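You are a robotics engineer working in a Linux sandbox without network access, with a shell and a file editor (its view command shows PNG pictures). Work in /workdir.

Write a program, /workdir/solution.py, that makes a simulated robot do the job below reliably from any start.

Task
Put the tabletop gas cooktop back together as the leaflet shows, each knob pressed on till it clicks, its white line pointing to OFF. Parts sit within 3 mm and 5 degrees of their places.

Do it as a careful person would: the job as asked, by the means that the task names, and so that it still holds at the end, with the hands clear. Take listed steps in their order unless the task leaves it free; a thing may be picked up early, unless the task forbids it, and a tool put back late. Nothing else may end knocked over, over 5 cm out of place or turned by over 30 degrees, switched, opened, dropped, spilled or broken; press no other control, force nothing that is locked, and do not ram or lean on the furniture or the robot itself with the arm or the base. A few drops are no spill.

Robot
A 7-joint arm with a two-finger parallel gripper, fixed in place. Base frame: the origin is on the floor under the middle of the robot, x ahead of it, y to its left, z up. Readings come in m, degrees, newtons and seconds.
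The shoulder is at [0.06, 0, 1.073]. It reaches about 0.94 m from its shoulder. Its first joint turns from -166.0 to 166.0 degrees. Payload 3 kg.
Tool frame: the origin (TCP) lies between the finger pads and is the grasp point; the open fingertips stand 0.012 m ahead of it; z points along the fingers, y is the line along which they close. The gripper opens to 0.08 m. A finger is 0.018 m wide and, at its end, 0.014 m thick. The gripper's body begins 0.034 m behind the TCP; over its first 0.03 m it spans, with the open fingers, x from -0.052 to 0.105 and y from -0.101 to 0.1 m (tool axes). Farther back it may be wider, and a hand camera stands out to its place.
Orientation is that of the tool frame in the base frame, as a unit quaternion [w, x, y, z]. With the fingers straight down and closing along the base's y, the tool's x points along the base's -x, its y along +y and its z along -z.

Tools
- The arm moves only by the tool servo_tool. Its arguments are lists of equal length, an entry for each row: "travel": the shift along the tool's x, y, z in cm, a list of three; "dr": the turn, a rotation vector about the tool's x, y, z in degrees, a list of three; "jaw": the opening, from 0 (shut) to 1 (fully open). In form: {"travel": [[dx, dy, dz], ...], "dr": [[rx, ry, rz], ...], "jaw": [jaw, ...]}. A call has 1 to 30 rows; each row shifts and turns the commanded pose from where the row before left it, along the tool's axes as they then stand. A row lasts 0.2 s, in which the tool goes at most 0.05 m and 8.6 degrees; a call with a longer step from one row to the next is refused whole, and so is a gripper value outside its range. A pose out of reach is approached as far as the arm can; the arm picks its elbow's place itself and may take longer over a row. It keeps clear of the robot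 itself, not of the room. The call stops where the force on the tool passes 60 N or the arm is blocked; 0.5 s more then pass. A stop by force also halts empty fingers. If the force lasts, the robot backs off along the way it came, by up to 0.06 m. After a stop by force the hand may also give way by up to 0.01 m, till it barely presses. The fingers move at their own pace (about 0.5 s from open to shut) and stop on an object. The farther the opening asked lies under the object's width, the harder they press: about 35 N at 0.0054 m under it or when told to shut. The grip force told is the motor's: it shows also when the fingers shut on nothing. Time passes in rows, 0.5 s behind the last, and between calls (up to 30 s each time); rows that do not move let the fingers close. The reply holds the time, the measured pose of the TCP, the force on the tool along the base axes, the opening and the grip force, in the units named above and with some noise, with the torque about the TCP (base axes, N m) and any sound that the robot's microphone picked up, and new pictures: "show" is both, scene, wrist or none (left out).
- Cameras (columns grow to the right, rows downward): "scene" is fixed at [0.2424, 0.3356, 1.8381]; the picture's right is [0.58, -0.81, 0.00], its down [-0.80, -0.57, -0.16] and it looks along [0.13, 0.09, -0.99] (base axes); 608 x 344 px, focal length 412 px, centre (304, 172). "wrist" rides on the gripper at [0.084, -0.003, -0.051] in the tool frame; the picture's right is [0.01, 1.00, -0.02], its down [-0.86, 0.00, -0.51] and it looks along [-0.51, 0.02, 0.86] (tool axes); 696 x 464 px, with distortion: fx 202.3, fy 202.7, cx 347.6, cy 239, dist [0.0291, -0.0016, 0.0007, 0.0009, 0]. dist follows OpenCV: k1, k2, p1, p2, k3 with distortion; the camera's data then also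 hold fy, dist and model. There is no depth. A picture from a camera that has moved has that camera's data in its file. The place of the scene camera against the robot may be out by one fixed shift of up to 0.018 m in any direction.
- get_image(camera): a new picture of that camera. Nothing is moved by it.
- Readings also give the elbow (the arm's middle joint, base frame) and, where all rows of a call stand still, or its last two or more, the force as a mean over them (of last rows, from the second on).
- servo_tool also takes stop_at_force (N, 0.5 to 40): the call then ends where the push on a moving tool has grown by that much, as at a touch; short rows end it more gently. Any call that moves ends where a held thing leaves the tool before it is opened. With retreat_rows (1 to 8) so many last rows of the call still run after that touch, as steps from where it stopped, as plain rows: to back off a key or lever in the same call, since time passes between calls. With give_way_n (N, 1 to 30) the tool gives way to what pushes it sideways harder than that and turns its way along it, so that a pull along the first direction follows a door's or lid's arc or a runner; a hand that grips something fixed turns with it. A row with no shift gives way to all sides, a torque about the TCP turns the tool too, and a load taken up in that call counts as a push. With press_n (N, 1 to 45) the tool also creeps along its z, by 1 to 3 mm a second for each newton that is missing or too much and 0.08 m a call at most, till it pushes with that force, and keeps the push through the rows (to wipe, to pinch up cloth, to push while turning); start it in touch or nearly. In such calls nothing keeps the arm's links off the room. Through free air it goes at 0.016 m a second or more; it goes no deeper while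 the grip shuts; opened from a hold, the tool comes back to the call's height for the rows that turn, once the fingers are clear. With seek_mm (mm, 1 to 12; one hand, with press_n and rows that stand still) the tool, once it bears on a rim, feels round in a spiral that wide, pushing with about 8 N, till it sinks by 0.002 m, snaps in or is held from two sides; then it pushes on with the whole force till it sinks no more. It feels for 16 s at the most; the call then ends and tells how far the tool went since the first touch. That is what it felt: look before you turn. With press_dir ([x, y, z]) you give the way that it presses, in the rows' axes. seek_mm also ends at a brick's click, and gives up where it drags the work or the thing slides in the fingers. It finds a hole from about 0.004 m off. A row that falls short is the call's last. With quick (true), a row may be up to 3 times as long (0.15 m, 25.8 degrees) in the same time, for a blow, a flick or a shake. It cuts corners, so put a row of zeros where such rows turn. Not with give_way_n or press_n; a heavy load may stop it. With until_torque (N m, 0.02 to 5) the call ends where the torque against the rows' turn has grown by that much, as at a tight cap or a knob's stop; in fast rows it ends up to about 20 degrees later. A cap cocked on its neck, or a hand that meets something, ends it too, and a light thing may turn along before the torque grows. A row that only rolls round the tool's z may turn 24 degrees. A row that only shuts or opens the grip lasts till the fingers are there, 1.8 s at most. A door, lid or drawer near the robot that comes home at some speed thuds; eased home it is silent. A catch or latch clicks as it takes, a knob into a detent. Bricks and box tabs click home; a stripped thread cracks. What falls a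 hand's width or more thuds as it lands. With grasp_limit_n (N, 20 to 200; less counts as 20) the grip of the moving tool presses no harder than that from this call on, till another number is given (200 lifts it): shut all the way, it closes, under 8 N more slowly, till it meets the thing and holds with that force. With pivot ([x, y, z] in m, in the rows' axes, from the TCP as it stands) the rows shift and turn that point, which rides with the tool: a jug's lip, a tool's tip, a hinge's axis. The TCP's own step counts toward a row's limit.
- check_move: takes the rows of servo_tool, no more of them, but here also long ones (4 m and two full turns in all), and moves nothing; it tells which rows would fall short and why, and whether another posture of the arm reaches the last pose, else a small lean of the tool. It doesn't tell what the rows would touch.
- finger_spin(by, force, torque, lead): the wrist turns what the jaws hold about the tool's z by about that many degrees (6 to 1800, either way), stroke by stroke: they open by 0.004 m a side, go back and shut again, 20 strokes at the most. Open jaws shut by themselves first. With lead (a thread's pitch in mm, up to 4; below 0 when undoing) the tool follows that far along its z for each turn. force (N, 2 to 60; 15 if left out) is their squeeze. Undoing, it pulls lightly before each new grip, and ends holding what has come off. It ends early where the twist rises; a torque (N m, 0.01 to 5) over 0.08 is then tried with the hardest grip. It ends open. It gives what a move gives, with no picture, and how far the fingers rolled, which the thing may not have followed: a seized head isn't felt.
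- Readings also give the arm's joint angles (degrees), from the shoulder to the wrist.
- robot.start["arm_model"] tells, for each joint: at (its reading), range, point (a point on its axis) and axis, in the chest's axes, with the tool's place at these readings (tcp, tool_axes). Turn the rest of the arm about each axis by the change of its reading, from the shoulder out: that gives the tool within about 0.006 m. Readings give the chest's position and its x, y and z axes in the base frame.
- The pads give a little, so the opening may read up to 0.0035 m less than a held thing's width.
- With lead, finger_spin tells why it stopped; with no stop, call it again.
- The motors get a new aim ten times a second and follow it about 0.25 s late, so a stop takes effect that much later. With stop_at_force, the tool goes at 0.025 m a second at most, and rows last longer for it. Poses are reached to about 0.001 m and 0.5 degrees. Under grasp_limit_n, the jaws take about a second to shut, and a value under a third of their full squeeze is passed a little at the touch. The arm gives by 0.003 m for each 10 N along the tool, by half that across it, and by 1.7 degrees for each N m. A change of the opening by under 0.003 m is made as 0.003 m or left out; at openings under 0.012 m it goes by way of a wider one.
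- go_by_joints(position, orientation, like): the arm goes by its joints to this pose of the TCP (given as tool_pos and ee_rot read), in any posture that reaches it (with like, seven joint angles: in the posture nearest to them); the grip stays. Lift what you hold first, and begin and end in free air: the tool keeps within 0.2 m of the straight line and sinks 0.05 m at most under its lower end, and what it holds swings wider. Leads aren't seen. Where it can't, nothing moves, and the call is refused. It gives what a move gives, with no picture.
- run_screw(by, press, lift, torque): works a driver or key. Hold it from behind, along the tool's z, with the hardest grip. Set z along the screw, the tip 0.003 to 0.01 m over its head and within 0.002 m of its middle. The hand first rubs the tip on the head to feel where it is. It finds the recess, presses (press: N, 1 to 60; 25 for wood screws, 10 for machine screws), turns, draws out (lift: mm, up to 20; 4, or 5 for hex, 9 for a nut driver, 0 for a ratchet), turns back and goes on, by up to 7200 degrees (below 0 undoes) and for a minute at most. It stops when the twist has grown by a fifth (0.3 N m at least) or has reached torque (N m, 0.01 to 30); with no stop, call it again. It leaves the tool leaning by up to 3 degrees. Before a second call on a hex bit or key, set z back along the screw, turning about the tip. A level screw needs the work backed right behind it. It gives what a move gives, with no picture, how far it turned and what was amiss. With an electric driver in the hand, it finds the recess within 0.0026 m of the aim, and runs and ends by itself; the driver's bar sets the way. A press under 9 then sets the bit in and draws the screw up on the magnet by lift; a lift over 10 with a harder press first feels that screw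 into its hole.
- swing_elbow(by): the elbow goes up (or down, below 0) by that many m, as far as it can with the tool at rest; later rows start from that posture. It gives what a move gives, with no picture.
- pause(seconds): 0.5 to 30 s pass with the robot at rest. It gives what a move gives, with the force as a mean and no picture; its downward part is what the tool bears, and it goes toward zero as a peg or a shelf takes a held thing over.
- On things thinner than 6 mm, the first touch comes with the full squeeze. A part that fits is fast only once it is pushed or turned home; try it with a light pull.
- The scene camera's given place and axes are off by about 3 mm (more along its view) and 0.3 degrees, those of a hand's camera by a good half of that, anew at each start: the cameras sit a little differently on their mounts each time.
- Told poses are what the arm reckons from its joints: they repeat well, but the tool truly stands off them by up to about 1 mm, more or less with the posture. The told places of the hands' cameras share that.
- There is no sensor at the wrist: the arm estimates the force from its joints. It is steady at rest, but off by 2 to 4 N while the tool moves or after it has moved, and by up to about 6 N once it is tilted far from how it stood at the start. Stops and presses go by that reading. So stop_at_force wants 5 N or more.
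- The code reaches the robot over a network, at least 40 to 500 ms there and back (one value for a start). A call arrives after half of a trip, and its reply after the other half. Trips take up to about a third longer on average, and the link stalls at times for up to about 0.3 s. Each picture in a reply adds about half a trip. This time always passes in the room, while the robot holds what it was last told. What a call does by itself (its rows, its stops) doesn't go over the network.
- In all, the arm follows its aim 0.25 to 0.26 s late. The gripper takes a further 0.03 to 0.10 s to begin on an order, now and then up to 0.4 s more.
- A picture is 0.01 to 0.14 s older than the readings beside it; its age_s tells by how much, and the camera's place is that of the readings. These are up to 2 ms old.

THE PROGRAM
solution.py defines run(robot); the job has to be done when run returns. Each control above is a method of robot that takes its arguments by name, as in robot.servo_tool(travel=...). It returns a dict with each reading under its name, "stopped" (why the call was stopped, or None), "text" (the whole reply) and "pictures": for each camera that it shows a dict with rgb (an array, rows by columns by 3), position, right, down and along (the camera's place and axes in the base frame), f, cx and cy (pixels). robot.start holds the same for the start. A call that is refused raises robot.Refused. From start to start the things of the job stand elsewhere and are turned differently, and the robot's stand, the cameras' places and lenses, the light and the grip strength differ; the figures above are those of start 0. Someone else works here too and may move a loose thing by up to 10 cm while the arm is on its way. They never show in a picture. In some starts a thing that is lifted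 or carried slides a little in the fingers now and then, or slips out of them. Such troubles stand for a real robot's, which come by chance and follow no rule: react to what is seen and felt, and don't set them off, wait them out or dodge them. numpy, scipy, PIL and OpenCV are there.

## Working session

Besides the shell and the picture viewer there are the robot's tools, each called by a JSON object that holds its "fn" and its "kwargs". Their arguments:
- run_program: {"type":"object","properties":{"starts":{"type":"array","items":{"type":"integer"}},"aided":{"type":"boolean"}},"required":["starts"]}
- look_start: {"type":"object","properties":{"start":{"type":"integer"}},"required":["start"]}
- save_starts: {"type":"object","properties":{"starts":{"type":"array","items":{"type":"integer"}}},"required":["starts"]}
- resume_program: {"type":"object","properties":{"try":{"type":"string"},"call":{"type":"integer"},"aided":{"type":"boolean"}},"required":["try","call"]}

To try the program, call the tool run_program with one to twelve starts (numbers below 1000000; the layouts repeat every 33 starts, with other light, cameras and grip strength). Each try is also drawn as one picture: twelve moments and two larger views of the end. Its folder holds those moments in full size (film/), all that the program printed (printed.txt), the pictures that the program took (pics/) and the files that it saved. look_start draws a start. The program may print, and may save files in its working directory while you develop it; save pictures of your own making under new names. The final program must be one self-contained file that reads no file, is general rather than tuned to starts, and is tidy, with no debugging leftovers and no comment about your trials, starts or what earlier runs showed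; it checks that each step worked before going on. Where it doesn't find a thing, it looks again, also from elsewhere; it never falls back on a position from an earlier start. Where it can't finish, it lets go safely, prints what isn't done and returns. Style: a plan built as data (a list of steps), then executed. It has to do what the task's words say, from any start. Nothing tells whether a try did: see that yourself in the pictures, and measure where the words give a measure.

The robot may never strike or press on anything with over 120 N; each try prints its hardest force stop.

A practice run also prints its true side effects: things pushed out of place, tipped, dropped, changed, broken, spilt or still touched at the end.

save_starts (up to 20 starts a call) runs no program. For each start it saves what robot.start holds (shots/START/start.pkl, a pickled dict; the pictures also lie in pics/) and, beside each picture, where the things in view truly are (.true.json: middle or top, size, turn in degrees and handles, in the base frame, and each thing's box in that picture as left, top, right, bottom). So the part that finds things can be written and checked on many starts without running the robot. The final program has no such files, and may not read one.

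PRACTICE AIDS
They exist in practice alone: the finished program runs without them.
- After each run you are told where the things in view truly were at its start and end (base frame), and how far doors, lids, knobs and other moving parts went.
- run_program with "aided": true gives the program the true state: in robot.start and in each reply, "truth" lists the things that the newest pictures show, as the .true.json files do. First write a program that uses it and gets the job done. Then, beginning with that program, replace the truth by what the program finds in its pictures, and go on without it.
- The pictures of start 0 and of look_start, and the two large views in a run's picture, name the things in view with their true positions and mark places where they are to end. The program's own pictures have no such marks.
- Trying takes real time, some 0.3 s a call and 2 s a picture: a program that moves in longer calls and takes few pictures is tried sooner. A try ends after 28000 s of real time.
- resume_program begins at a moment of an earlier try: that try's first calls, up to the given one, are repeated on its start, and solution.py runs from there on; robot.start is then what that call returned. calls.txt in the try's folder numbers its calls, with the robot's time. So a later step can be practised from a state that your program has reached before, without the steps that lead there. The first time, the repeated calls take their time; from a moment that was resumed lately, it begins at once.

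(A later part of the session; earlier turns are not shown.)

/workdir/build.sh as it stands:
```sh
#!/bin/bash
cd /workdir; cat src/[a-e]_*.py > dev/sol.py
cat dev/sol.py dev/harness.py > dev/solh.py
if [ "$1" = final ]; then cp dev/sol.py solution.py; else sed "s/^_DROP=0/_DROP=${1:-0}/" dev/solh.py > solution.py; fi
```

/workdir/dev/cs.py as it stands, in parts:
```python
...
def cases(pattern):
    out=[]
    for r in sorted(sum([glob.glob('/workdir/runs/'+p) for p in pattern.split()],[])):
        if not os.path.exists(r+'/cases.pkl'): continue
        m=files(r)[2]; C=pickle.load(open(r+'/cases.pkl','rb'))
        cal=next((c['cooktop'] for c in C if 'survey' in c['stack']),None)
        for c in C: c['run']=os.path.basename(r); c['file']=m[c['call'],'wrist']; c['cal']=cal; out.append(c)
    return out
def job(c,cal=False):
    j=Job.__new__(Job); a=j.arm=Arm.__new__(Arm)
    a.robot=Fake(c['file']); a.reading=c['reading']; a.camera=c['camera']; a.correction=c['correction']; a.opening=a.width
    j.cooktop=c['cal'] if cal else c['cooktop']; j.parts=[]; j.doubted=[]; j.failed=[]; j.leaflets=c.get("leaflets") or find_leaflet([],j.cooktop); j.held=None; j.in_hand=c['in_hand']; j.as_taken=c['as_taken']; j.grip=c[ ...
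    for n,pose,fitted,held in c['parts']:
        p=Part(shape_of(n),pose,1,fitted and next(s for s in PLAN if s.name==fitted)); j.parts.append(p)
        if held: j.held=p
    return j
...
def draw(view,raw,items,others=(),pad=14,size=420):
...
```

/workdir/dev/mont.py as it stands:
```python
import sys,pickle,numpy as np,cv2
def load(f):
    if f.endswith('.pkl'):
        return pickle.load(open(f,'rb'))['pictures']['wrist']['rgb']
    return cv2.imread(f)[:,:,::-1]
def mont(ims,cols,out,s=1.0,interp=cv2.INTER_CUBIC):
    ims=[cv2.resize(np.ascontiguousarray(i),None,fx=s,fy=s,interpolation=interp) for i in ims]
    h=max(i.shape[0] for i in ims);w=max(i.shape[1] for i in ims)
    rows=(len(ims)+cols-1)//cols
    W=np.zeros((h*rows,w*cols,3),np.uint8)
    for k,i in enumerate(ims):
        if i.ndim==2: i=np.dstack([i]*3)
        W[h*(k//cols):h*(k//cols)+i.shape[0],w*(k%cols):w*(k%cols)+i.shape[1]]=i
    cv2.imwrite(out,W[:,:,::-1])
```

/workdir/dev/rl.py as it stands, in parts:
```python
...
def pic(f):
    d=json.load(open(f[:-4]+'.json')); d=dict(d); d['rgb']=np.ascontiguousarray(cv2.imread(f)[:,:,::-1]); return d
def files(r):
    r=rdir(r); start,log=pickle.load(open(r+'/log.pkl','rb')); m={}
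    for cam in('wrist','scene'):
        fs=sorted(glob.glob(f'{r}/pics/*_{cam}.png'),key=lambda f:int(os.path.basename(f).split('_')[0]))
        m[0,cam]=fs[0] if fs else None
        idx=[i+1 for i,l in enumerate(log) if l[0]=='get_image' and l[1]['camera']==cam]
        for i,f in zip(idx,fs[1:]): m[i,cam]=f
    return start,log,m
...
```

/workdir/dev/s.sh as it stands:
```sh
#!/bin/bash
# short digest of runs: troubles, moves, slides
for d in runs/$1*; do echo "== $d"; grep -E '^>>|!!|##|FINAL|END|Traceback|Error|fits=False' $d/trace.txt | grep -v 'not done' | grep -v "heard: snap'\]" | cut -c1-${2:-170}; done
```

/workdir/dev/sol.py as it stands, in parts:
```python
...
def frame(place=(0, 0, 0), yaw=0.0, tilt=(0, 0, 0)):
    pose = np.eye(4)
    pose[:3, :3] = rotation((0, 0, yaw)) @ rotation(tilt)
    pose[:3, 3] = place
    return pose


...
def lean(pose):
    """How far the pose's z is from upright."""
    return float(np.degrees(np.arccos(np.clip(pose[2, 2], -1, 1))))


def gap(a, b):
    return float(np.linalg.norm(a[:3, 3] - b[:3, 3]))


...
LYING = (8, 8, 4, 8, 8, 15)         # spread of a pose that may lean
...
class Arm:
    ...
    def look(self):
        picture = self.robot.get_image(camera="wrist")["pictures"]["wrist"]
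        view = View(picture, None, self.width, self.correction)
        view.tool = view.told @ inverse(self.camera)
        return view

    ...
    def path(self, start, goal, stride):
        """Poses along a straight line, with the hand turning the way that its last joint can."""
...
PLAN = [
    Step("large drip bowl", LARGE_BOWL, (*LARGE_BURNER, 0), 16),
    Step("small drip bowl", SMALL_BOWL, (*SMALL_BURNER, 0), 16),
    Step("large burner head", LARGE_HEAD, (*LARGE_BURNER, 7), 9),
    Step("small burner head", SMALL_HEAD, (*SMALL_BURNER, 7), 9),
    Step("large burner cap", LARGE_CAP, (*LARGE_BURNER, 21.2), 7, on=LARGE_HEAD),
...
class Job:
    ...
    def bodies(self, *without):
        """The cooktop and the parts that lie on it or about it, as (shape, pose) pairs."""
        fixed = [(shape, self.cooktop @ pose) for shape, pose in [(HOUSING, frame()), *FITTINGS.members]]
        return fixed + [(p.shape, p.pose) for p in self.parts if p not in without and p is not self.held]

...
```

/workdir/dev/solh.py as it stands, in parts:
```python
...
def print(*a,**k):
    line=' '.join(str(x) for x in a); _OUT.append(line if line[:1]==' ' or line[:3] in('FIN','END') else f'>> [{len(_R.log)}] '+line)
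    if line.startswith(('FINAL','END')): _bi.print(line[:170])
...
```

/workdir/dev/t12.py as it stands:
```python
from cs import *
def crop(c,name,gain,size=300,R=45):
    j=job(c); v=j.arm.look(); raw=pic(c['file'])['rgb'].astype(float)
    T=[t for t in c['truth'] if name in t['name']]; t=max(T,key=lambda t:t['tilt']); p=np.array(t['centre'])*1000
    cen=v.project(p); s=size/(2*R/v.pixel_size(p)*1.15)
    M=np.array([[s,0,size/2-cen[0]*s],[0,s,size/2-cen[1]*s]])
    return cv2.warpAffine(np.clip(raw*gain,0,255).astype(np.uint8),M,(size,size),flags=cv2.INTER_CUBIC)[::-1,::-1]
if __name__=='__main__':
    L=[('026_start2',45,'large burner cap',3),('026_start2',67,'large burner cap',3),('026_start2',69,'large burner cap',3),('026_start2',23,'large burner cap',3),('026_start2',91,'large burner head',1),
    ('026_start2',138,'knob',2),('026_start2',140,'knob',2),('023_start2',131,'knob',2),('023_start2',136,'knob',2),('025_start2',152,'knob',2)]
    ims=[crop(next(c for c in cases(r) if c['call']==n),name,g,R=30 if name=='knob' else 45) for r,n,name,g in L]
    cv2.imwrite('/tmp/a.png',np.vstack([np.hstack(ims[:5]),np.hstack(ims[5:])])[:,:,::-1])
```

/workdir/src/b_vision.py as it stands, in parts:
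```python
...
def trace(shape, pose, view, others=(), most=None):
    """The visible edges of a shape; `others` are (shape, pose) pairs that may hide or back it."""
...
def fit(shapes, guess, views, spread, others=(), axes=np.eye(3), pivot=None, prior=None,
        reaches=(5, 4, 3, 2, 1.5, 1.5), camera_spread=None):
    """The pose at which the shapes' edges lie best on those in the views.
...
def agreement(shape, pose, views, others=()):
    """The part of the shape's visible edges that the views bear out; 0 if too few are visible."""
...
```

```bash
cd /workdir && grep -A3 'sits .*cap False' runs/0{19,20,21,22,31,32}*/trace.txt | grep sits | sed 's/runs.//; s/.trace.txt//; s/cpu=[0-9.]*//' | cut -c1-125; cat > dev/t20.py <<'E'
from t12 import *
ims=[]; out=[]
for r in sorted(sum([glob.glob('/workdir/runs/'+p) for p in ('019_*','02[0-2]_*','03[12]_*')],[])):
    C=[c for c in cases(os.path.basename(r)) if c['stack'][:2]==['look_at','confirm']]
    for c in C:
        j=job(c)
        for step in PLAN[4:6]:
            part=next((p for p in j.parts if p.shape is step.shape and not p.fitted and gap(p.pose,j.cooktop@frame(step.seat))<10),None)
            if not part: continue
            v=j.arm.look(); oth=j.bodies(part); seat=j.cooktop@frame(step.seat)
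            flat = fit([step.shape], seat, [v], (2, 2, 0.01, 0.01, 0.01, 3), oth, reaches=(4, 3, 2, 1.5)); free = fit([step.shape], flat, [v], LYING, oth)
            a,b=(agreement(step.shape,p,[v],oth) for p in(flat,free))
            out.append((a,b,lean(free),gap(free,flat),trace(step.shape,flat,v,oth).share,c['run'],c['call'],draw(v,pic(c['file'])['rgb'],[(step.shape,flat,(255,0,0))],oth,pad=34,size=340)))
out.sort(key=lambda o:o[0])
for o in out[:16]: print(np.array(o[:5]),o[5:7])
cv2.imwrite('/tmp/a.png',np.vstack([np.hstack([o[7] for o in out[i:i+4]]) for i in (0,4)])[:,:,::-1])
E
cd dev; python t20.py
```

```text
019_start35:  [213 t=312 ] sits large burner cap False 0.98 off [-0.3  0.2  2.6] ERR [-0.2  0.2 -2.7] tilt 0.1/180
019_start35-  [215 t=315 ] sits large burner cap True 0.89 off [-1.1  1.1  0. ] ERR [-0.5  1.4 -5.3] tilt 0.0/180
020_start13:  [144 t=242 ] sits large burner cap False 1.00 off [0.3 0.  0.5] 
020_start13-  [146 t=245 ] sits large burner cap True 0.88 off [ 0.5 -0.6 -0. ] 
020_start14:  [159 t=265 ] sits small burner cap False 1.00 off [ 0.  -0.3  0.5] 
020_start14-  [161 t=269 ] sits small burner cap True 0.81 off [-0.2 -1.  -0. ] 
020_start15:  [149 t=225 ] sits large burner cap False 0.98 off [-0.   0.7  0.7] 
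020_start15-  [151 t=227 ] sits large burner cap True 0.73 off [ 0.7 -0.1 -0. ] 
020_start15:  [176 t=256 ] sits small burner cap False 1.00 off [0.6 0.  1. ] 
020_start15-  [178 t=259 ] sits small burner cap True 0.73 off [ 0.6 -0.7 -0. ] 
021_start15:  [136 t=193 ] sits large burner cap False 0.98 off [0.1 0.9 0.4] 
021_start15-  [138 t=196 ] sits large burner cap True 0.76 off [0.3 0.4 0. ] 
021_start19:  [173 t=223 ] sits small burner cap False 1.00 off [-0.2 -0.   0.4] 
021_start19-  [175 t=226 ] sits small burner cap True 0.84 off [-0.8  0.1 -0. ] 
021_start21:  [157 t=211 ] sits small burner cap False 0.99 off [0.  0.9 0.7] 
021_start21-  [159 t=214 ] sits small burner cap True 0.69 off [ 0.6 -0.1 -0. ] 
021_start49:  [155 t=273 ] sits large burner cap False 0.99 off [-0.1 -0.5  0.2] 
021_start49-  [157 t=276 ] sits large burner cap True 0.85 off [ 0.1 -0.5 -0. ] 
031_start70:  [206 t=277 ] sits large burner cap False 0.99 off [-0.9  1.4  1.2] ERR [-0.4  0.   1.2] tilt 0.1/0
031_start70-  [208 t=280 ] sits large burner cap True 0.79 off [-1.   1.5 -0. ] ERR [-0.3  0.2 -0. ] tilt 0.0/0
[0.65 0.71 1.6  1.4  1.  ] ('032_start82', 183)
[0.66 0.76 2.12 2.78 1.  ] ('021_start21', 134)
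[0.67 0.81 9.75 2.52 1.  ] ('021_start21', 159)
[0.7  0.77 2.06 1.64 1.  ] ('031_start70', 206)
[0.72 0.91 4.66 3.88 1.  ] ('020_start15', 149)
[0.72 0.78 9.39 1.08 1.  ] ('032_start70', 212)
[0.72 0.84 1.52 2.35 1.  ] ('032_start72', 169)
[0.72 0.83 4.57 0.53 1.  ] ('019_start35', 213)
[0.72 0.92 7.89 3.93 1.  ] ('020_start15', 176)
[0.73 0.87 8.71 3.3  1.  ] ('020_start15', 178)
[0.73 0.84 1.44 2.56 1.  ] ('019_start38', 167)
[0.74 0.83 6.87 4.91 1.  ] ('021_start15', 162)
[0.74 0.83 1.43 1.13 1.  ] ('032_start72', 250)
[0.74 0.73 9.52 2.29 1.  ] ('032_start82', 225)
[0.74 0.77 1.39 1.07 1.  ] ('021_start20', 135)
[0.75 0.9  4.06 4.45 1.  ] ('020_start13', 144)
```

View /tmp/a.png

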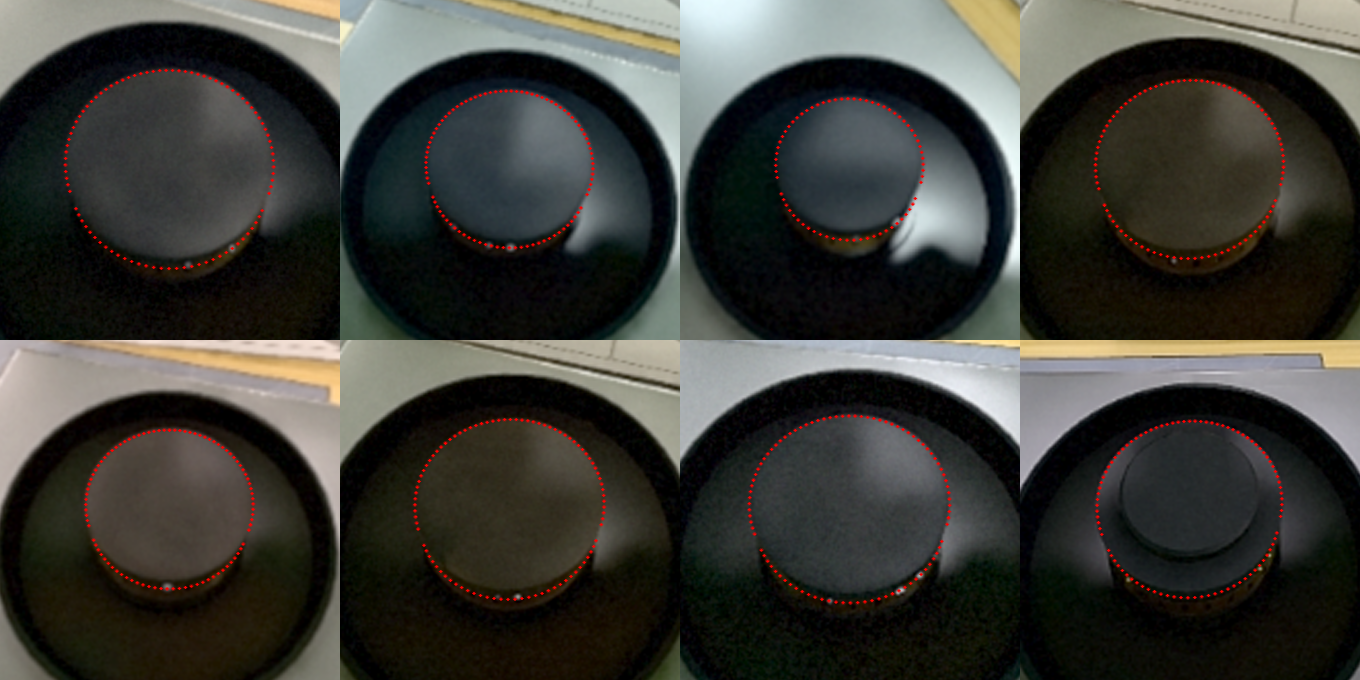

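```bash
cd /workdir && ./build.sh && rm -rf dev/src_v5 && cp -r src dev/src_v5 && grep -n '^_DROP' solution.py
```

```text
1768:_DROP=0
```

{"fn": "run_program", "kwargs": {"starts": [99,100,102,103,105,106,107,109]}}

```text
start 99: the program ran to its end; ended at 424 s after 283 calls; force stops 0; side effects: none; picture: runs/036_start99/film.png
truly, at the start (base frame, m): large drip bowl middle [0.166, 0.649, 0.757], turned -48.0 degrees; large burner head middle [0.224, 0.499, 0.758], turned 140.0 degrees; large burner cap middle [0.391, 0.345, 0.755], turned -57.0 degrees; large pan support middle [0.29, 0.776, 0.774], turned -48.0 degrees; small drip bowl middle [0.576, 0.209, 0.757], turned 142.0 degrees; small burner head middle [0.466, 0.272, 0.758], turned -95.0 degrees; small burner cap middle [0.295, 0.436, 0.755], turned -74.0 degrees; small pan support middle [0.737, 0.322, 0.774], turned 61.0 degrees; cooktop knob middle [0.08, 0.716, 0.761], turned -54.0 degrees; cooktop knob middle [0.691, 0.146, 0.761], turned -48.0 degrees; tabletop gas cooktop middle [0.48, 0.509, 0.781], turned -48.0 degrees; cooktop board middle [0.446, 0.478, 0.744], turned -48.0 degrees
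truly, at the end (base frame, m): large drip bowl middle [0.43, 0.604, 0.807], turned -79.0 degrees; large burner head middle [0.429, 0.604, 0.815], turned -148.0 degrees; large burner cap middle [0.429, 0.604, 0.826], turned -45.0 degrees; large pan support middle [0.43, 0.604, 0.824], turned -48.0 degrees; small drip bowl middle [0.577, 0.441, 0.807], turned 170.0 degrees; small burner head middle [0.576, 0.441, 0.815], turned -98.0 degrees; small burner cap middle [0.576, 0.442, 0.826], turned -92.0 degrees; small pan support middle [0.577, 0.441, 0.824], turned 42.0 degrees; cooktop knob middle [0.381, 0.481, 0.813], turned -48.0 degrees; cooktop knob middle [0.442, 0.414, 0.813], turned -48.0 degrees; tabletop gas cooktop middle [0.48, 0.509, 0.781], turned -48.0 degrees; cooktop board middle [0.446, 0.478, 0.744], turned -48.0 degrees
END cpu 36 calls 283 t 424 fmax 49

start 100: the program ran to its end; ended at 371 s after 284 calls; force stops 0; side effects: none; picture: runs/036_start100/film.png
truly, at the start (base frame, m): large drip bowl middle [0.574, 0.509, 0.76], turned -80.0 degrees; large burner head middle [0.523, 0.333, 0.761], turned -12.0 degrees; large burner cap middle [0.605, 0.126, 0.758], turned -26.0 degrees; large pan support middle [0.747, 0.549, 0.777], turned -80.0 degrees; small drip bowl middle [0.682, -0.246, 0.76], turned -70.0 degrees; small burner head middle [0.602, 0.038, 0.761], turned 104.0 degrees; small burner cap middle [0.565, 0.251, 0.758], turned -114.0 degrees; small pan support middle [0.916, -0.177, 0.777], turned -124.0 degrees; cooktop knob middle [0.569, 0.624, 0.764], turned -72.0 degrees; cooktop knob middle [0.708, -0.149, 0.764], turned 111.0 degrees; cooktop board middle [0.718, 0.214, 0.747], turned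 -80.0 degrees; tabletop gas cooktop middle [0.763, 0.222, 0.784], turned -80.0 degrees
truly, at the end (base frame, m): large drip bowl middle [0.772, 0.33, 0.81], turned -86.0 degrees; large burner head middle [0.771, 0.33, 0.818], turned 57.0 degrees; large burner cap middle [0.772, 0.33, 0.829], turned 13.0 degrees; large pan support middle [0.771, 0.33, 0.827], turned -80.0 degrees; small drip bowl middle [0.809, 0.113, 0.81], turned -34.0 degrees; small burner head middle [0.809, 0.113, 0.818], turned 85.0 degrees; small burner cap middle [0.808, 0.113, 0.829], turned -134.0 degrees; small pan support middle [0.809, 0.113, 0.827], turned -171.0 degrees; cooktop knob middle [0.665, 0.25, 0.816], turned -80.0 degrees; cooktop knob middle [0.681, 0.162, 0.816], turned -80.0 degrees; tabletop gas cooktop middle [0.764, 0.222, 0.784], turned -80.0 degrees; cooktop board middle [0.718, 0.214, 0.747], turned -80.0 degrees
END cpu 33 calls 284 t 371 fmax 26

start 102: the program ran to its end; ended at 398 s after 292 calls; force stops 0; side effects: none; picture: runs/036_start102/film.png
truly, at the start (base frame, m): large drip bowl middle [0.089, 0.601, 0.751], turned -40.0 degrees; large burner head middle [0.348, 0.341, 0.752], turned -52.0 degrees; large burner cap middle [0.168, 0.465, 0.75], turned -36.0 degrees; large pan support middle [0.195, 0.743, 0.768], turned -40.0 degrees; small drip bowl middle [0.616, 0.217, 0.751], turned -142.0 degrees; small burner head middle [0.264, 0.403, 0.752], turned 36.0 degrees; small burner cap middle [0.406, 0.267, 0.75], turned 58.0 degrees; small pan support middle [0.71, 0.311, 0.768], turned 166.0 degrees; cooktop knob middle [-0.015, 0.699, 0.753], turned -129.0 degrees; cooktop knob middle [0.705, 0.157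, 0.755], turned -132.0 degrees; tabletop gas cooktop middle [0.42, 0.505, 0.775], turned -40.0 degrees; cooktop board middle [0.39, 0.47, 0.738], turned -40.0 degrees
truly, at the end (base frame, m): large drip bowl middle [0.355, 0.591, 0.801], turned -65.0 degrees; large burner head middle [0.356, 0.591, 0.809], turned 44.0 degrees; large burner cap middle [0.355, 0.591, 0.821], turned -30.0 degrees; large pan support middle [0.355, 0.592, 0.818], turned -39.0 degrees; small drip bowl middle [0.524, 0.451, 0.801], turned -121.0 degrees; small burner head middle [0.524, 0.451, 0.809], turned 35.0 degrees; small burner cap middle [0.524, 0.451, 0.821], turned 108.0 degrees; small pan support middle [0.525, 0.451, 0.818], turned 141.0 degrees; cooktop knob middle [0.326, 0.461, 0.808], turned -40.0 degrees; cooktop knob middle [0.395, 0.404, 0.808], turned -40.0 degrees; tabletop gas cooktop middle [0.419, 0.504, 0.775], turned -39.0 degrees; cooktop board middle [0.39, 0.47, 0.738], turned -40.0 degrees
END cpu 35 calls 292 t 398 fmax 45

start 103: the program ran to its end; ended at 380 s after 272 calls; force stops 0; side effects: none; picture: runs/036_start103/film.png
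truly, at the start (base frame, m): large drip bowl middle [0.494, 0.497, 0.766], turned -79.0 degrees; large burner head middle [0.502, 0.312, 0.767], turned 23.0 degrees; large burner cap middle [0.526, 0.134, 0.764], turned -153.0 degrees; large pan support middle [0.666, 0.54, 0.783], turned -79.0 degrees; small drip bowl middle [0.595, -0.129, 0.766], turned 58.0 degrees; small burner head middle [0.538, 0.007, 0.767], turned 150.0 degrees; small burner cap middle [0.505, 0.219, 0.764], turned 60.0 degrees; small pan support middle [0.809, -0.205, 0.783], turned -158.0 degrees; cooktop knob middle [0.516, 0.621, 0.77], turned -11.0 degrees; cooktop knob middle [0.651, -0.271, 0.766], turned 101.0 degrees
truly, at the end (base frame, m): large drip bowl middle [0.695, 0.321, 0.816], turned -112.0 degrees; large burner head middle [0.695, 0.321, 0.824], turned 109.0 degrees; large burner cap middle [0.695, 0.321, 0.835], turned -112.0 degrees; large pan support middle [0.695, 0.321, 0.833], turned -79.0 degrees; small drip bowl middle [0.736, 0.105, 0.816], turned 84.0 degrees; small burner head middle [0.736, 0.105, 0.824], turned 161.0 degrees; small burner cap middle [0.736, 0.104, 0.835], turned 55.0 degrees; small pan support middle [0.737, 0.105, 0.833], turned -169.0 degrees; cooktop knob middle [0.59, 0.24, 0.822], turned -80.0 degrees; cooktop knob middle [0.607, 0.152, 0.822], turned -78.0 degrees; tabletop gas cooktop middle [0.689, 0.213, 0.79], turned -79.0 degrees; cooktop board middle [0.644, 0.204, 0.753], turned -79.0 degrees
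END cpu 47 calls 272 t 380 fmax 39

start 105: the program ran to its end; ended at 373 s after 187 calls; force stops 0; side effects: none; picture: runs/036_start105/film.png
truly, at the start (base frame, m): large drip bowl middle [0.092, 0.695, 0.753], turned -35.0 degrees; large burner head middle [0.179, 0.575, 0.754], turned -66.0 degrees; large burner cap middle [0.359, 0.466, 0.752], turned -88.0 degrees; large pan support middle [0.185, 0.846, 0.77], turned -35.0 degrees; small drip bowl middle [0.668, 0.271, 0.753], turned 86.0 degrees; small burner head middle [0.304, 0.515, 0.754], turned 81.0 degrees; small burner cap middle [0.451, 0.371, 0.752], turned -24.0 degrees; small pan support middle [0.794, 0.486, 0.77], turned 47.0 degrees; cooktop knob middle [-0.025, 0.779, 0.755], turned -115.0 degrees; cooktop knob middle [0.637, 0.442, 0.757], turned 93.0 degrees
truly, at the end (base frame, m): large drip bowl middle [0.092, 0.695, 0.753], turned -35.0 degrees; large burner head middle [0.179, 0.575, 0.754], turned -66.0 degrees; large burner cap middle [0.359, 0.466, 0.752], turned -88.0 degrees; large pan support middle [0.185, 0.846, 0.77], turned -35.0 degrees; small drip bowl middle [0.668, 0.271, 0.753], turned 86.0 degrees; small burner head middle [0.304, 0.515, 0.754], turned 81.0 degrees; small burner cap middle [0.451, 0.371, 0.752], turned -24.0 degrees; small pan support middle [0.794, 0.486, 0.77], turned 47.0 degrees; cooktop knob middle [-0.025, 0.779, 0.755], turned -115.0 degrees; cooktop knob middle [0.637, 0.442, 0.757], turned 93.0 degrees
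END cpu 85 calls 187 t 373 fmax 4

start 106: the program ran to its end; ended at 359 s after 277 calls; force stops 0; side effects: none; picture: runs/036_start106/film.png
truly, at the start (base frame, m): large drip bowl middle [0.274, 0.483, 0.759], turned -53.0 degrees; large burner head middle [0.328, 0.332, 0.76], turned -21.0 degrees; large burner cap middle [0.477, 0.139, 0.758], turned 57.0 degrees; large pan support middle [0.459, 0.671, 0.776], turned -55.0 degrees; small drip bowl middle [0.629, -0.009, 0.759], turned 142.0 degrees; small burner head middle [0.417, 0.222, 0.76], turned 76.0 degrees; small burner cap middle [0.52, 0.072, 0.758], turned -80.0 degrees; small pan support middle [0.767, 0.06, 0.776], turned 158.0 degrees; cooktop knob middle [0.262, 0.612, 0.763], turned 138.0 degrees; cooktop knob middle [0.818, -0.037, 0.763], turned -65.0 degrees
truly, at the end (base frame, m): large drip bowl middle [0.531, 0.413, 0.809], turned -78.0 degrees; large burner head middle [0.532, 0.413, 0.817], turned 61.0 degrees; large burner cap middle [0.532, 0.414, 0.829], turned 49.0 degrees; large pan support middle [0.53, 0.414, 0.826], turned -53.0 degrees; small drip bowl middle [0.663, 0.237, 0.809], turned 164.0 degrees; small burner head middle [0.662, 0.237, 0.817], turned 83.0 degrees; small burner cap middle [0.662, 0.237, 0.829], turned -118.0 degrees; small pan support middle [0.663, 0.237, 0.826], turned 127.0 degrees; cooktop knob middle [0.472, 0.294, 0.816], turned -53.0 degrees; cooktop knob middle [0.526, 0.222, 0.816], turned -53.0 degrees; tabletop gas cooktop middle [0.573, 0.313, 0.783], turned -53.0 degrees; cooktop board middle [0.536, 0.286, 0.746], turned -53.0 degrees
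END cpu 38 calls 277 t 359 fmax 52

start 107: the program ran to its end; ended at 449 s after 287 calls; force stops 0; side effects: none; picture: runs/036_start107/film.png
truly, at the start (base frame, m): large drip bowl middle [0.216, 0.706, 0.767], turned -43.0 degrees; large burner head middle [0.423, 0.426, 0.768], turned 29.0 degrees; large burner cap middle [0.283, 0.568, 0.765], turned -65.0 degrees; large pan support middle [0.331, 0.841, 0.784], turned -43.0 degrees; small drip bowl middle [0.706, 0.209, 0.767], turned 107.0 degrees; small burner head middle [0.51, 0.38, 0.768], turned 144.0 degrees; small burner cap middle [0.362, 0.525, 0.765], turned 55.0 degrees; small pan support middle [0.831, 0.41, 0.784], turned 58.0 degrees; cooktop knob middle [0.127, 0.754, 0.771], turned 44.0 degrees; cooktop knob middle [0.892, 0.317, 0.771], turned -179.0 degrees
truly, at the end (base frame, m): large drip bowl middle [0.481, 0.681, 0.817], turned -43.0 degrees; large burner head middle [0.482, 0.682, 0.825], turned 46.0 degrees; large burner cap middle [0.482, 0.682, 0.836], turned -63.0 degrees; large pan support middle [0.481, 0.681, 0.834], turned -43.0 degrees; small drip bowl middle [0.642, 0.53, 0.817], turned 125.0 degrees; small burner head middle [0.642, 0.53, 0.825], turned 141.0 degrees; small burner cap middle [0.641, 0.53, 0.836], turned 57.0 degrees; small pan support middle [0.642, 0.53, 0.834], turned 46.0 degrees; cooktop knob middle [0.444, 0.554, 0.823], turned -44.0 degrees; cooktop knob middle [0.51, 0.492, 0.823], turned -43.0 degrees; tabletop gas cooktop middle [0.54, 0.59, 0.791], turned -43.0 degrees; cooktop board middle [0.509, 0.556, 0.754], turned -43.0 degrees
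END cpu 35 calls 287 t 449 fmax 16

start 109: the program ran to its end; ended at 530 s after 291 calls; force stops 1, the hardest at 60 N; side effects: none; picture: runs/036_start109/film.png
truly, at the start (base frame, m): large drip bowl middle [0.371, 0.671, 0.763], turned -57.0 degrees; large burner head middle [0.527, 0.331, 0.764], turned -124.0 degrees; large burner cap middle [0.415, 0.517, 0.762], turned 3.0 degrees; large pan support middle [0.513, 0.777, 0.78], turned -57.0 degrees; small drip bowl middle [0.672, 0.159, 0.763], turned -54.0 degrees; small burner head middle [0.592, 0.28, 0.764], turned 4.0 degrees; small burner cap middle [0.466, 0.452, 0.762], turned -152.0 degrees; small pan support middle [0.911, 0.278, 0.78], turned -154.0 degrees; cooktop knob middle [0.285, 0.751, 0.767], turned 137.0 degrees; cooktop knob middle [0.754, 0.256, 0.767], turned 89.0 degrees; cooktop board middle [0.62, 0.458, 0.75], turned -57.0 degrees; tabletop gas cooktop middle [0.658, 0.483, 0.787], turned -57.0 degrees
truly, at the end (base frame, m): large drip bowl middle [0.623, 0.585, 0.813], turned -55.0 degrees; large burner head middle [0.623, 0.585, 0.821], turned -106.0 degrees; large burner cap middle [0.623, 0.585, 0.833], turned 6.0 degrees; large pan support middle [0.623, 0.585, 0.83], turned -147.0 degrees; small drip bowl middle [0.744, 0.401, 0.813], turned -51.0 degrees; small burner head middle [0.743, 0.401, 0.821], turned 7.0 degrees; small burner cap middle [0.743, 0.401, 0.833], turned -164.0 degrees; small pan support middle [0.743, 0.401, 0.83], turned -147.0 degrees; cooktop knob middle [0.606, 0.395, 0.819], turned -57.0 degrees; cooktop knob middle [0.557, 0.47, 0.819], turned -57.0 degrees; tabletop gas cooktop middle [0.658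, 0.483, 0.787], turned -57.0 degrees; cooktop board middle [0.62, 0.458, 0.75], turned -57.0 degrees
END cpu 31 calls 291 t 530 fmax 25
```

```bash
cd /workdir && dev/s.sh 036 130 | grep -v 'check_hold' | grep -vE '^(FINAL|END)' | head -70;  grep -h 'press_home' runs/036*/trace.txt | sed 's/.*press_home//' | awk '{s=""; for(i=1;i<=NF;i++){split($i,a,":"); if(a[1]<34&&a[1]>10) s=s" "$i}; print s}' | cut -c1-150
```

```text
== runs/036_start100
      [98] ## servo_tool {} ['stopped in row 4: the held thing left the tool; the commanded pose is now the measured one'] [-2.5, 
>> [98] small burner head: the arm was stopped: stopped in row 4: the held thing left the tool; the commanded pose is now the meas
== runs/036_start102
>> [28] large drip bowl: it has been moved
      [238] ## servo_tool {'press_n': 10, 'seek_mm': 3} ['the tool went since the first touch: [-0.0003, -0.0023, 0.0]', 'stopped 
== runs/036_start103
== runs/036_start105
>> [15] finding the cooktop: the cooktop isn't to be seen
>> [30] finding the cooktop: the cooktop isn't to be seen
>> [45] finding the cooktop: the cooktop isn't to be seen
>> [62] finding the cooktop: the cooktop isn't to be seen
>> [77] finding the cooktop: the cooktop isn't to be seen
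>> [92] finding the cooktop: the cooktop isn't to be seen
>> [107] finding the cooktop: the cooktop isn't to be seen
>> [123] finding the cooktop: the cooktop isn't to be seen
>> [139] finding the cooktop: the cooktop isn't to be seen
>> [155] finding the cooktop: the cooktop isn't to be seen
>> [172] finding the cooktop: the cooktop isn't to be seen
>> [187] finding the cooktop: the cooktop isn't to be seen
== runs/036_start106
== runs/036_start107
  [235 t=364 cpu=0.2] choose_grasp w=32 cost 7.0 fits=False at [ 1.9  0.  28. ] twist 160 tilt 40 slack 4
== runs/036_start109
  [207 t=378 cpu=0.6] choose_grasp w=33 cost 2.5 fits=False at [ 0.  0. 25.] twist 84 tilt 0 slack 61
      [276] ## servo_tool {} ['stopped in row 1: the force on the tool passed its limit at 60 N (the readings are from after the s
== runs/036_start99
 29.1:4 29.0:3 26.6:3 26.6:2 26.5:8 26.4:13 26.3:19 25.4:24* 25.4:3
 27.8:1 27.8:0 25.2:2 25.4:2 25.2:8 24.2:12* 24.2:2
 33.8:-0 27.0:2 27.1:1 25.0:1 25.1:1 25.0:8 25.0:15 25.2:22 25.1:29 24.9:36 23.9:41* 23.9:0
 27.3:4 26.2:2 25.0:3 25.1:2 25.0:9 24.9:16 24.9:23 24.8:30 24.7:37 24.0:43* 24.0:2
 27.2:2 27.2:1 25.3:2 25.4:1 25.3:7 25.2:14 25.1:20 24.1:27* 24.2:1
 30.3:-0 30.3:-0 25.4:1 25.6:0 25.5:6 25.4:12 25.4:18 25.1:25 25.0:31 24.4:37* 24.4:1
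 28.6:0 28.5:-0 25.5:0 25.6:-0 25.5:7 25.4:14 25.4:21 25.3:29 25.3:36 24.1:40* 24.1:2
 25.6:0 25.4:0 25.4:0 25.5:7 25.4:14 25.4:22 25.3:29 25.3:36 25.2:43 25.1:45 24.1:49* 24.2:3
 27.7:6 27.7:1 25.3:1 25.3:0 25.1:5 24.9:10 24.2:15* 24.2:2
 28.1:0 28.1:-0 25.2:0 25.4:0 25.2:6 24.0:9* 24.0:1
 26.8:6 25.1:2 25.1:2 25.3:2 25.1:7 25.0:12 24.9:18 24.0:22* 24.0:3
 28.5:5 28.3:2 25.3:2 25.8:3 25.3:8 24.1:12* 24.1:3
 27.6:1 25.4:1 25.4:1 25.4:7 25.3:13 25.3:20 25.2:26 25.2:33 25.1:40 25.1:42 24.1:46* 24.2:1
 27.3:2 26.2:0 25.4:2 25.5:3 25.4:9 25.3:15 25.2:21 25.2:28 25.1:34 24.1:39* 24.1:2
```

```bash
cd /workdir && cat dev/rl.py; grep -E '\[27[0-9]|\[28[0-9]' runs/036_start109/trace.txt | cut -c1-260; grep -E '\[23[0-9]|\[24[0-9]' runs/036_start102/trace.txt | cut -c1-300; ls runs/036_start105/pics | head -12; python - <<'E'
import sys; sys.path.insert(0,'/workdir/dev')
from cs import *
m=files('/workdir/runs/036_start105')[2]; K=sorted(m)[:5]; print(K)
ims=[cv2.resize(pic(m[k])['rgb'],(696,464)) for k in K if k[0]>0][:4]
cv2.imwrite('/tmp/a.png',np.vstack([np.hstack(ims[:2]),np.hstack(ims[2:4])])[:,:,::-1])
E
```

```text
"""load a run's log with its pictures"""
import pickle,glob,json,os,numpy as np,cv2,sys
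sys.path.insert(0,'/workdir/dev')
from mont import mont
def rdir(r):
    return r if os.path.isdir(r) else sorted(glob.glob(f'/workdir/runs/{r}*'))[-1]
def pic(f):
    d=json.load(open(f[:-4]+'.json')); d=dict(d); d['rgb']=np.ascontiguousarray(cv2.imread(f)[:,:,::-1]); return d
def files(r):
    r=rdir(r); start,log=pickle.load(open(r+'/log.pkl','rb')); m={}
    for cam in('wrist','scene'):
        fs=sorted(glob.glob(f'{r}/pics/*_{cam}.png'),key=lambda f:int(os.path.basename(f).split('_')[0]))
        m[0,cam]=fs[0] if fs else None
        idx=[i+1 for i,l in enumerate(log) if l[0]=='get_image' and l[1]['camera']==cam]
        for i,f in zip(idx,fs[1:]): m[i,cam]=f
    return start,log,m
def im(r,n,cam='wrist'):
    m=files(r)[2]; k=max(i for i,c in m if c==cam and i<=n); a=cv2.imread(m[k,cam])[:,:,::-1]
    return a[::-1,::-1] if cam=='wrist' else a
  [271 t=497 cpu=0.0] check_hold w=12.3 score 0.86 d=[ 0.6  0.1 -0.6] r=[-0.2  0.2  0.2]  at [ 45.1 -88.1  37.6] yaw -0 lean 0.4
  [273 t=499 cpu=0.0] check_hold w=12.3 score 0.84 d=[-0.4  0.   0.4] r=[-0.1  0.1  0. ]  at [ 44.4 -87.   19.7] yaw -0 lean 0.2
  [273 t=499 cpu=0.0] aim goal [-0.  0.] off [ 0.3  1.  17.7] twist -3 slack 134
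      [276] ## servo_tool {} ['stopped in row 1: the force on the tool passed its limit at 60 N (the readings are from after the stop); the commanded pose is now the measured one'] [-2.0, 0.9, 1.5] 0.0171
      [280] ## servo_tool {} ['heard: snap'] [-6.5, -2.1, 11.8] 0.0123
  [281 t=514 cpu=0.0] press_home 62.0:2 44.9:2 42.5:1 28.5:5 28.3:2 25.3:2 25.8:3 25.3:8 24.1:12* 24.1:3
  [281] release at [ 44.5 -86.9   1.8] yaw -0 lean 0.6 F [-2.4, 0.2, 3.0]
  [286 t=520 cpu=0.1] seen_cooktop 1 views [-0.  0.] yaw 0.00
  [286 t=520 cpu=0.0] sits right knob True 0.90 off [0.  0.3 0. ] 
  [288 t=523 cpu=0.1] seen_cooktop 1 views [-0.  0.] yaw 0.00
  [288 t=523 cpu=0.0] sits large pan support True 0.94 off [ 0.2 -0.1  0. ] 
  [230 t=315 cpu=0.0] check_hold w=12.4 score 0.87 d=[-0.5  0.1 -0.8] r=[-0.4 -0.1 -0. ]  at [-452.8 -125.8  -25.4] yaw -89 lean 23.4
  [233 t=320 cpu=0.0] check_hold w=12.4 score 0.97 d=[-0.5  0.1  0.8] r=[-0.2  0.1 -0.1]  at [-44.3 -87.4  36. ] yaw 0 lean 0.4
  [235 t=321 cpu=0.0] check_hold w=12.4 score 0.85 d=[-0.  -0.1  0. ] r=[ 0.2 -0.   0.1]  at [-45.  -87.3  19.7] yaw -0 lean 0.4
  [235 t=321 cpu=0.0] aim goal [ 0.1 -0. ] off [ 0.1  0.6 17.9] twist 170 slack 272
      [238] ## servo_tool {'press_n': 10, 'seek_mm': 3} ['the tool went since the first touch: [-0.0003, -0.0023, 0.0]', 'stopped in row 3: it sank and bears again, or is held from two sides; the commanded pose is now the measured one'] [0.6, -3.2, 1.7] 0.0124
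      [247] ## servo_tool {} ['heard: snap'] [-3.7, -13.9, 40.7] 0.0124
  [248 t=342 cpu=0.0] press_home 33.8:-0 27.0:2 27.1:1 25.0:1 25.1:1 25.0:8 25.0:15 25.2:22 25.1:29 24.9:36 23.9:41* 23.9:0
  [248] release at [-43.3 -90.3   1.4] yaw 0 lean 0.7 F [3.8, -1.2, 0.4]
000_scene.json
000_scene.png
000_wrist.json
000_wrist.png
001_scene.json
001_scene.png
003_wrist.json
003_wrist.png
006_wrist.json
006_wrist.png
008_wrist.json
008_wrist.png
[(0, 'scene'), (0, 'wrist'), (1, 'scene'), (3, 'wrist'), (5, 'wrist')]Traceback (most recent call last):
  File "<stdin>", line 5, in <module>
    return _nx.concatenate(arrs, 0, dtype=dtype, casting=casting)
           ~~~~~~~~~~~~~~~^^^^^^^^^^^^^^^^^^^^^^^^^^^^^^^^^^^^^^^
ValueError: all the input array dimensions except for the concatenation axis must match exactly, but along dimension 1, the array at index 0 has size 1392 and the array at index 1 has size 696
```

View /tmp/a.png

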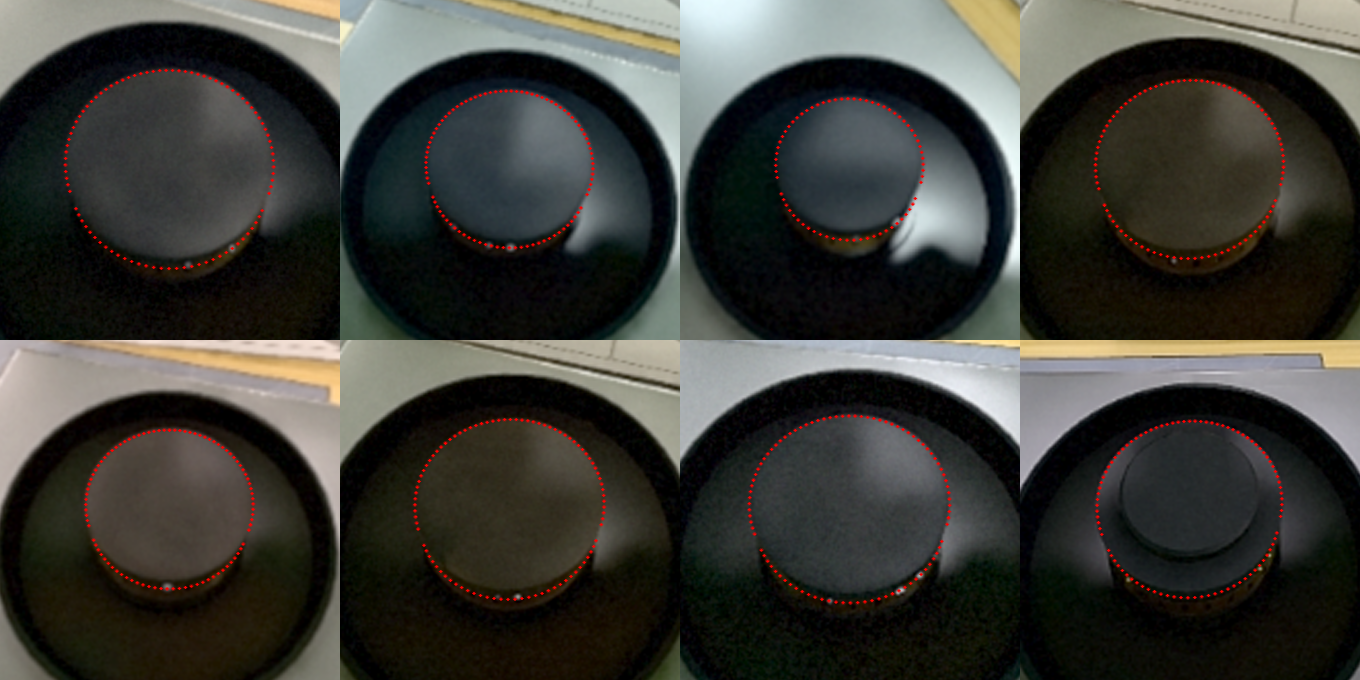

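```bash
cd /workdir && python - <<'E'
import sys; sys.path.insert(0,'/workdir/dev')
from cs import *
st,log,m=files('/workdir/runs/036_start105'); K=sorted(m)[2:6]; print(K)
ims=[cv2.resize(pic(m[k])['rgb'],(696,464))[::(-1 if k[1]=='wrist' else 1),::(-1 if k[1]=='wrist' else 1)] for k in K]
cv2.imwrite('/tmp/a.png',np.vstack([np.hstack(ims[:2]),np.hstack(ims[2:4])])[:,:,::-1])
st,log,m=files('/workdir/runs/036_start109')
for i in range(273,280):
    n,kw,o=log[i]; print(i+1,len(kw['jaw']),np.array(kw['travel'][0])*10,np.array(kw['dr'][0]),kw['jaw'][0],kw.get('stop_at_force'),o['tool_pos'],o['contact_force'],o['width'],o['t'],str(o['stopped'])[:70])
E
```

```text
[(1, 'scene'), (3, 'wrist'), (5, 'wrist'), (7, 'wrist')]
274 1 [ 0.52 -0.18  2.62] [ 0.12  0.01 -0.05] 0.0 12 [0.6059, 0.3943, 0.847] [-1.2, -0.2, 1.2] 0.0123 501.1 None
275 11 [ 0.   -0.02  1.37] [ 0.  0. -0.] 0.0 7.0 [0.6066, 0.3949, 0.833] [-0.7, 1.0, 4.6] 0.0119 504.4 None
276 1 [0. 0. 0.] [-0.  0. -0.] 0.21625 None [0.6068, 0.3942, 0.8328] [-2.0, 0.9, 1.5] 0.0171 505.7 stopped in row 1: the force on the tool passed its limit at 60 N (the 
277 13 [ 0.   -0.01  0.92] [0. 0. 0.] 0.21625 6 [0.6071, 0.3943, 0.8298] [-1.9, 0.3, 1.5] 0.0171 508.4 stopped in row 8: the force on the tool changed by as much as was aske
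278 1 [ 0. -0.  0.] [0. 0. 0.] 0.0 None [0.6071, 0.3947, 0.8303] [-1.8, 0.0, 3.2] 0.0123 509.7 None
279 2 [ 0.01 -0.02  1.5 ] [0. 0. 0.] 0.0 None [0.6072, 0.3948, 0.8298] [-4.2, -1.5, 8.1] 0.0123 511.1 None
280 2 [ 0.01 -0.02  1.5 ] [-0. -0.  0.] 0.0 None [0.6068, 0.3954, 0.8286] [-6.5, -2.1, 11.8] 0.0123 512.5 None
```

View /tmp/a.png

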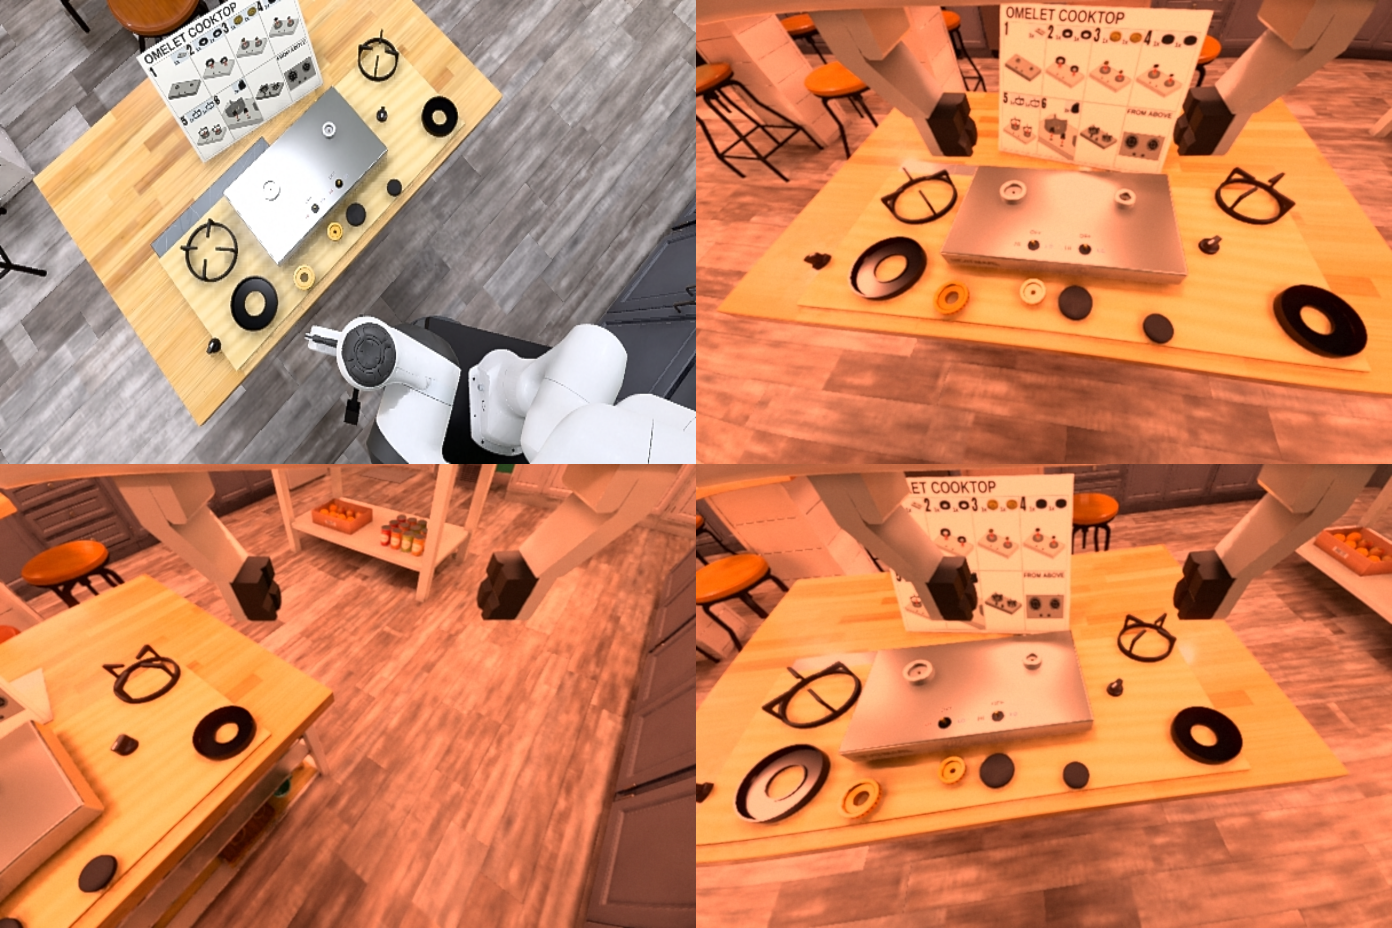

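{"fn": "save_starts", "kwargs": {"starts": [132,133,134,135,136,137,138,139,140,141,142,143,144,145,146,147,148,149,150,151]}}

```text
shots/132: start.pkl, pics/000_scene.true.json, pics/000_wrist.true.json
shots/133: start.pkl, pics/000_scene.true.json, pics/000_wrist.true.json
shots/134: start.pkl, pics/000_scene.true.json, pics/000_wrist.true.json
shots/135: start.pkl, pics/000_scene.true.json, pics/000_wrist.true.json
shots/136: start.pkl, pics/000_scene.true.json, pics/000_wrist.true.json
shots/137: start.pkl, pics/000_scene.true.json, pics/000_wrist.true.json
shots/138: start.pkl, pics/000_scene.true.json, pics/000_wrist.true.json
shots/139: start.pkl, pics/000_scene.true.json, pics/000_wrist.true.json
shots/140: start.pkl, pics/000_scene.true.json, pics/000_wrist.true.json
shots/141: start.pkl, pics/000_scene.true.json, pics/000_wrist.true.json
shots/142: start.pkl, pics/000_scene.true.json, pics/000_wrist.true.json
shots/143: start.pkl, pics/000_scene.true.json, pics/000_wrist.true.json
shots/144: start.pkl, pics/000_scene.true.json, pics/000_wrist.true.json
shots/145: start.pkl, pics/000_scene.true.json, pics/000_wrist.true.json
shots/146: start.pkl, pics/000_scene.true.json, pics/000_wrist.true.json
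shots/147: start.pkl, pics/000_scene.true.json, pics/000_wrist.true.json
shots/148: start.pkl, pics/000_scene.true.json, pics/000_wrist.true.json
shots/149: start.pkl, pics/000_scene.true.json, pics/000_wrist.true.json
shots/150: start.pkl, pics/000_scene.true.json, pics/000_wrist.true.json
shots/151: start.pkl, pics/000_scene.true.json, pics/000_wrist.true.json
```

```bash
cd /workdir; ls shots | tr '\n' ' '; ls shots/132 shots/132/pics; cat shots/132/pics/000_wrist.json | head -c 900
```

```text
0 1 10 11 132 133 134 135 136 137 138 139 140 141 142 143 144 145 146 147 148 149 150 151 2 3 33 34 35 36 37 38 39 4 40 41 42 43 44 5 6 66 67 68 69 7 70 71 72 73 8 9 shots/132:
pics
start.pkl

shots/132/pics:
000_scene.json
000_scene.png
000_scene.true.json
000_wrist.json
000_wrist.png
000_wrist.true.json
{"position": [-0.0715, 0.4109, 1.1136], "right": [0.0679, 0.9977, -0.0057], "down": [0.7783, -0.0494, 0.6258], "along": [0.6241, -0.0469, -0.7799], "f": 291.0, "cx": 346.5, "cy": 229.8, "fy": 290.5, "dist": [0.0177, -0.0232, -0.0005, 0.0009, 0], "model": "radial", "age_s": 0.095}
```

{"fn": "save_starts", "kwargs": {"starts": [165,166,167,168,169,170,171,172,173,174,175,176,177,178,179,180,181,182,183,184]}}

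```text
shots/165: start.pkl, pics/000_scene.true.json, pics/000_wrist.true.json
shots/166: start.pkl, pics/000_scene.true.json, pics/000_wrist.true.json
shots/167: start.pkl, pics/000_scene.true.json, pics/000_wrist.true.json
shots/168: start.pkl, pics/000_scene.true.json, pics/000_wrist.true.json
shots/169: start.pkl, pics/000_scene.true.json, pics/000_wrist.true.json
shots/170: start.pkl, pics/000_scene.true.json, pics/000_wrist.true.json
shots/171: start.pkl, pics/000_scene.true.json, pics/000_wrist.true.json
shots/172: start.pkl, pics/000_scene.true.json, pics/000_wrist.true.json
shots/173: start.pkl, pics/000_scene.true.json, pics/000_wrist.true.json
shots/174: start.pkl, pics/000_scene.true.json, pics/000_wrist.true.json
shots/175: start.pkl, pics/000_scene.true.json, pics/000_wrist.true.json
shots/176: start.pkl, pics/000_scene.true.json, pics/000_wrist.true.json
shots/177: start.pkl, pics/000_scene.true.json, pics/000_wrist.true.json
shots/178: start.pkl, pics/000_scene.true.json, pics/000_wrist.true.json
shots/179: start.pkl, pics/000_scene.true.json, pics/000_wrist.true.json
shots/180: start.pkl, pics/000_scene.true.json, pics/000_wrist.true.json
shots/181: start.pkl, pics/000_scene.true.json, pics/000_wrist.true.json
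shots/182: start.pkl, pics/000_scene.true.json, pics/000_wrist.true.json
shots/183: start.pkl, pics/000_scene.true.json, pics/000_wrist.true.json
shots/184: start.pkl, pics/000_scene.true.json, pics/000_wrist.true.json
```

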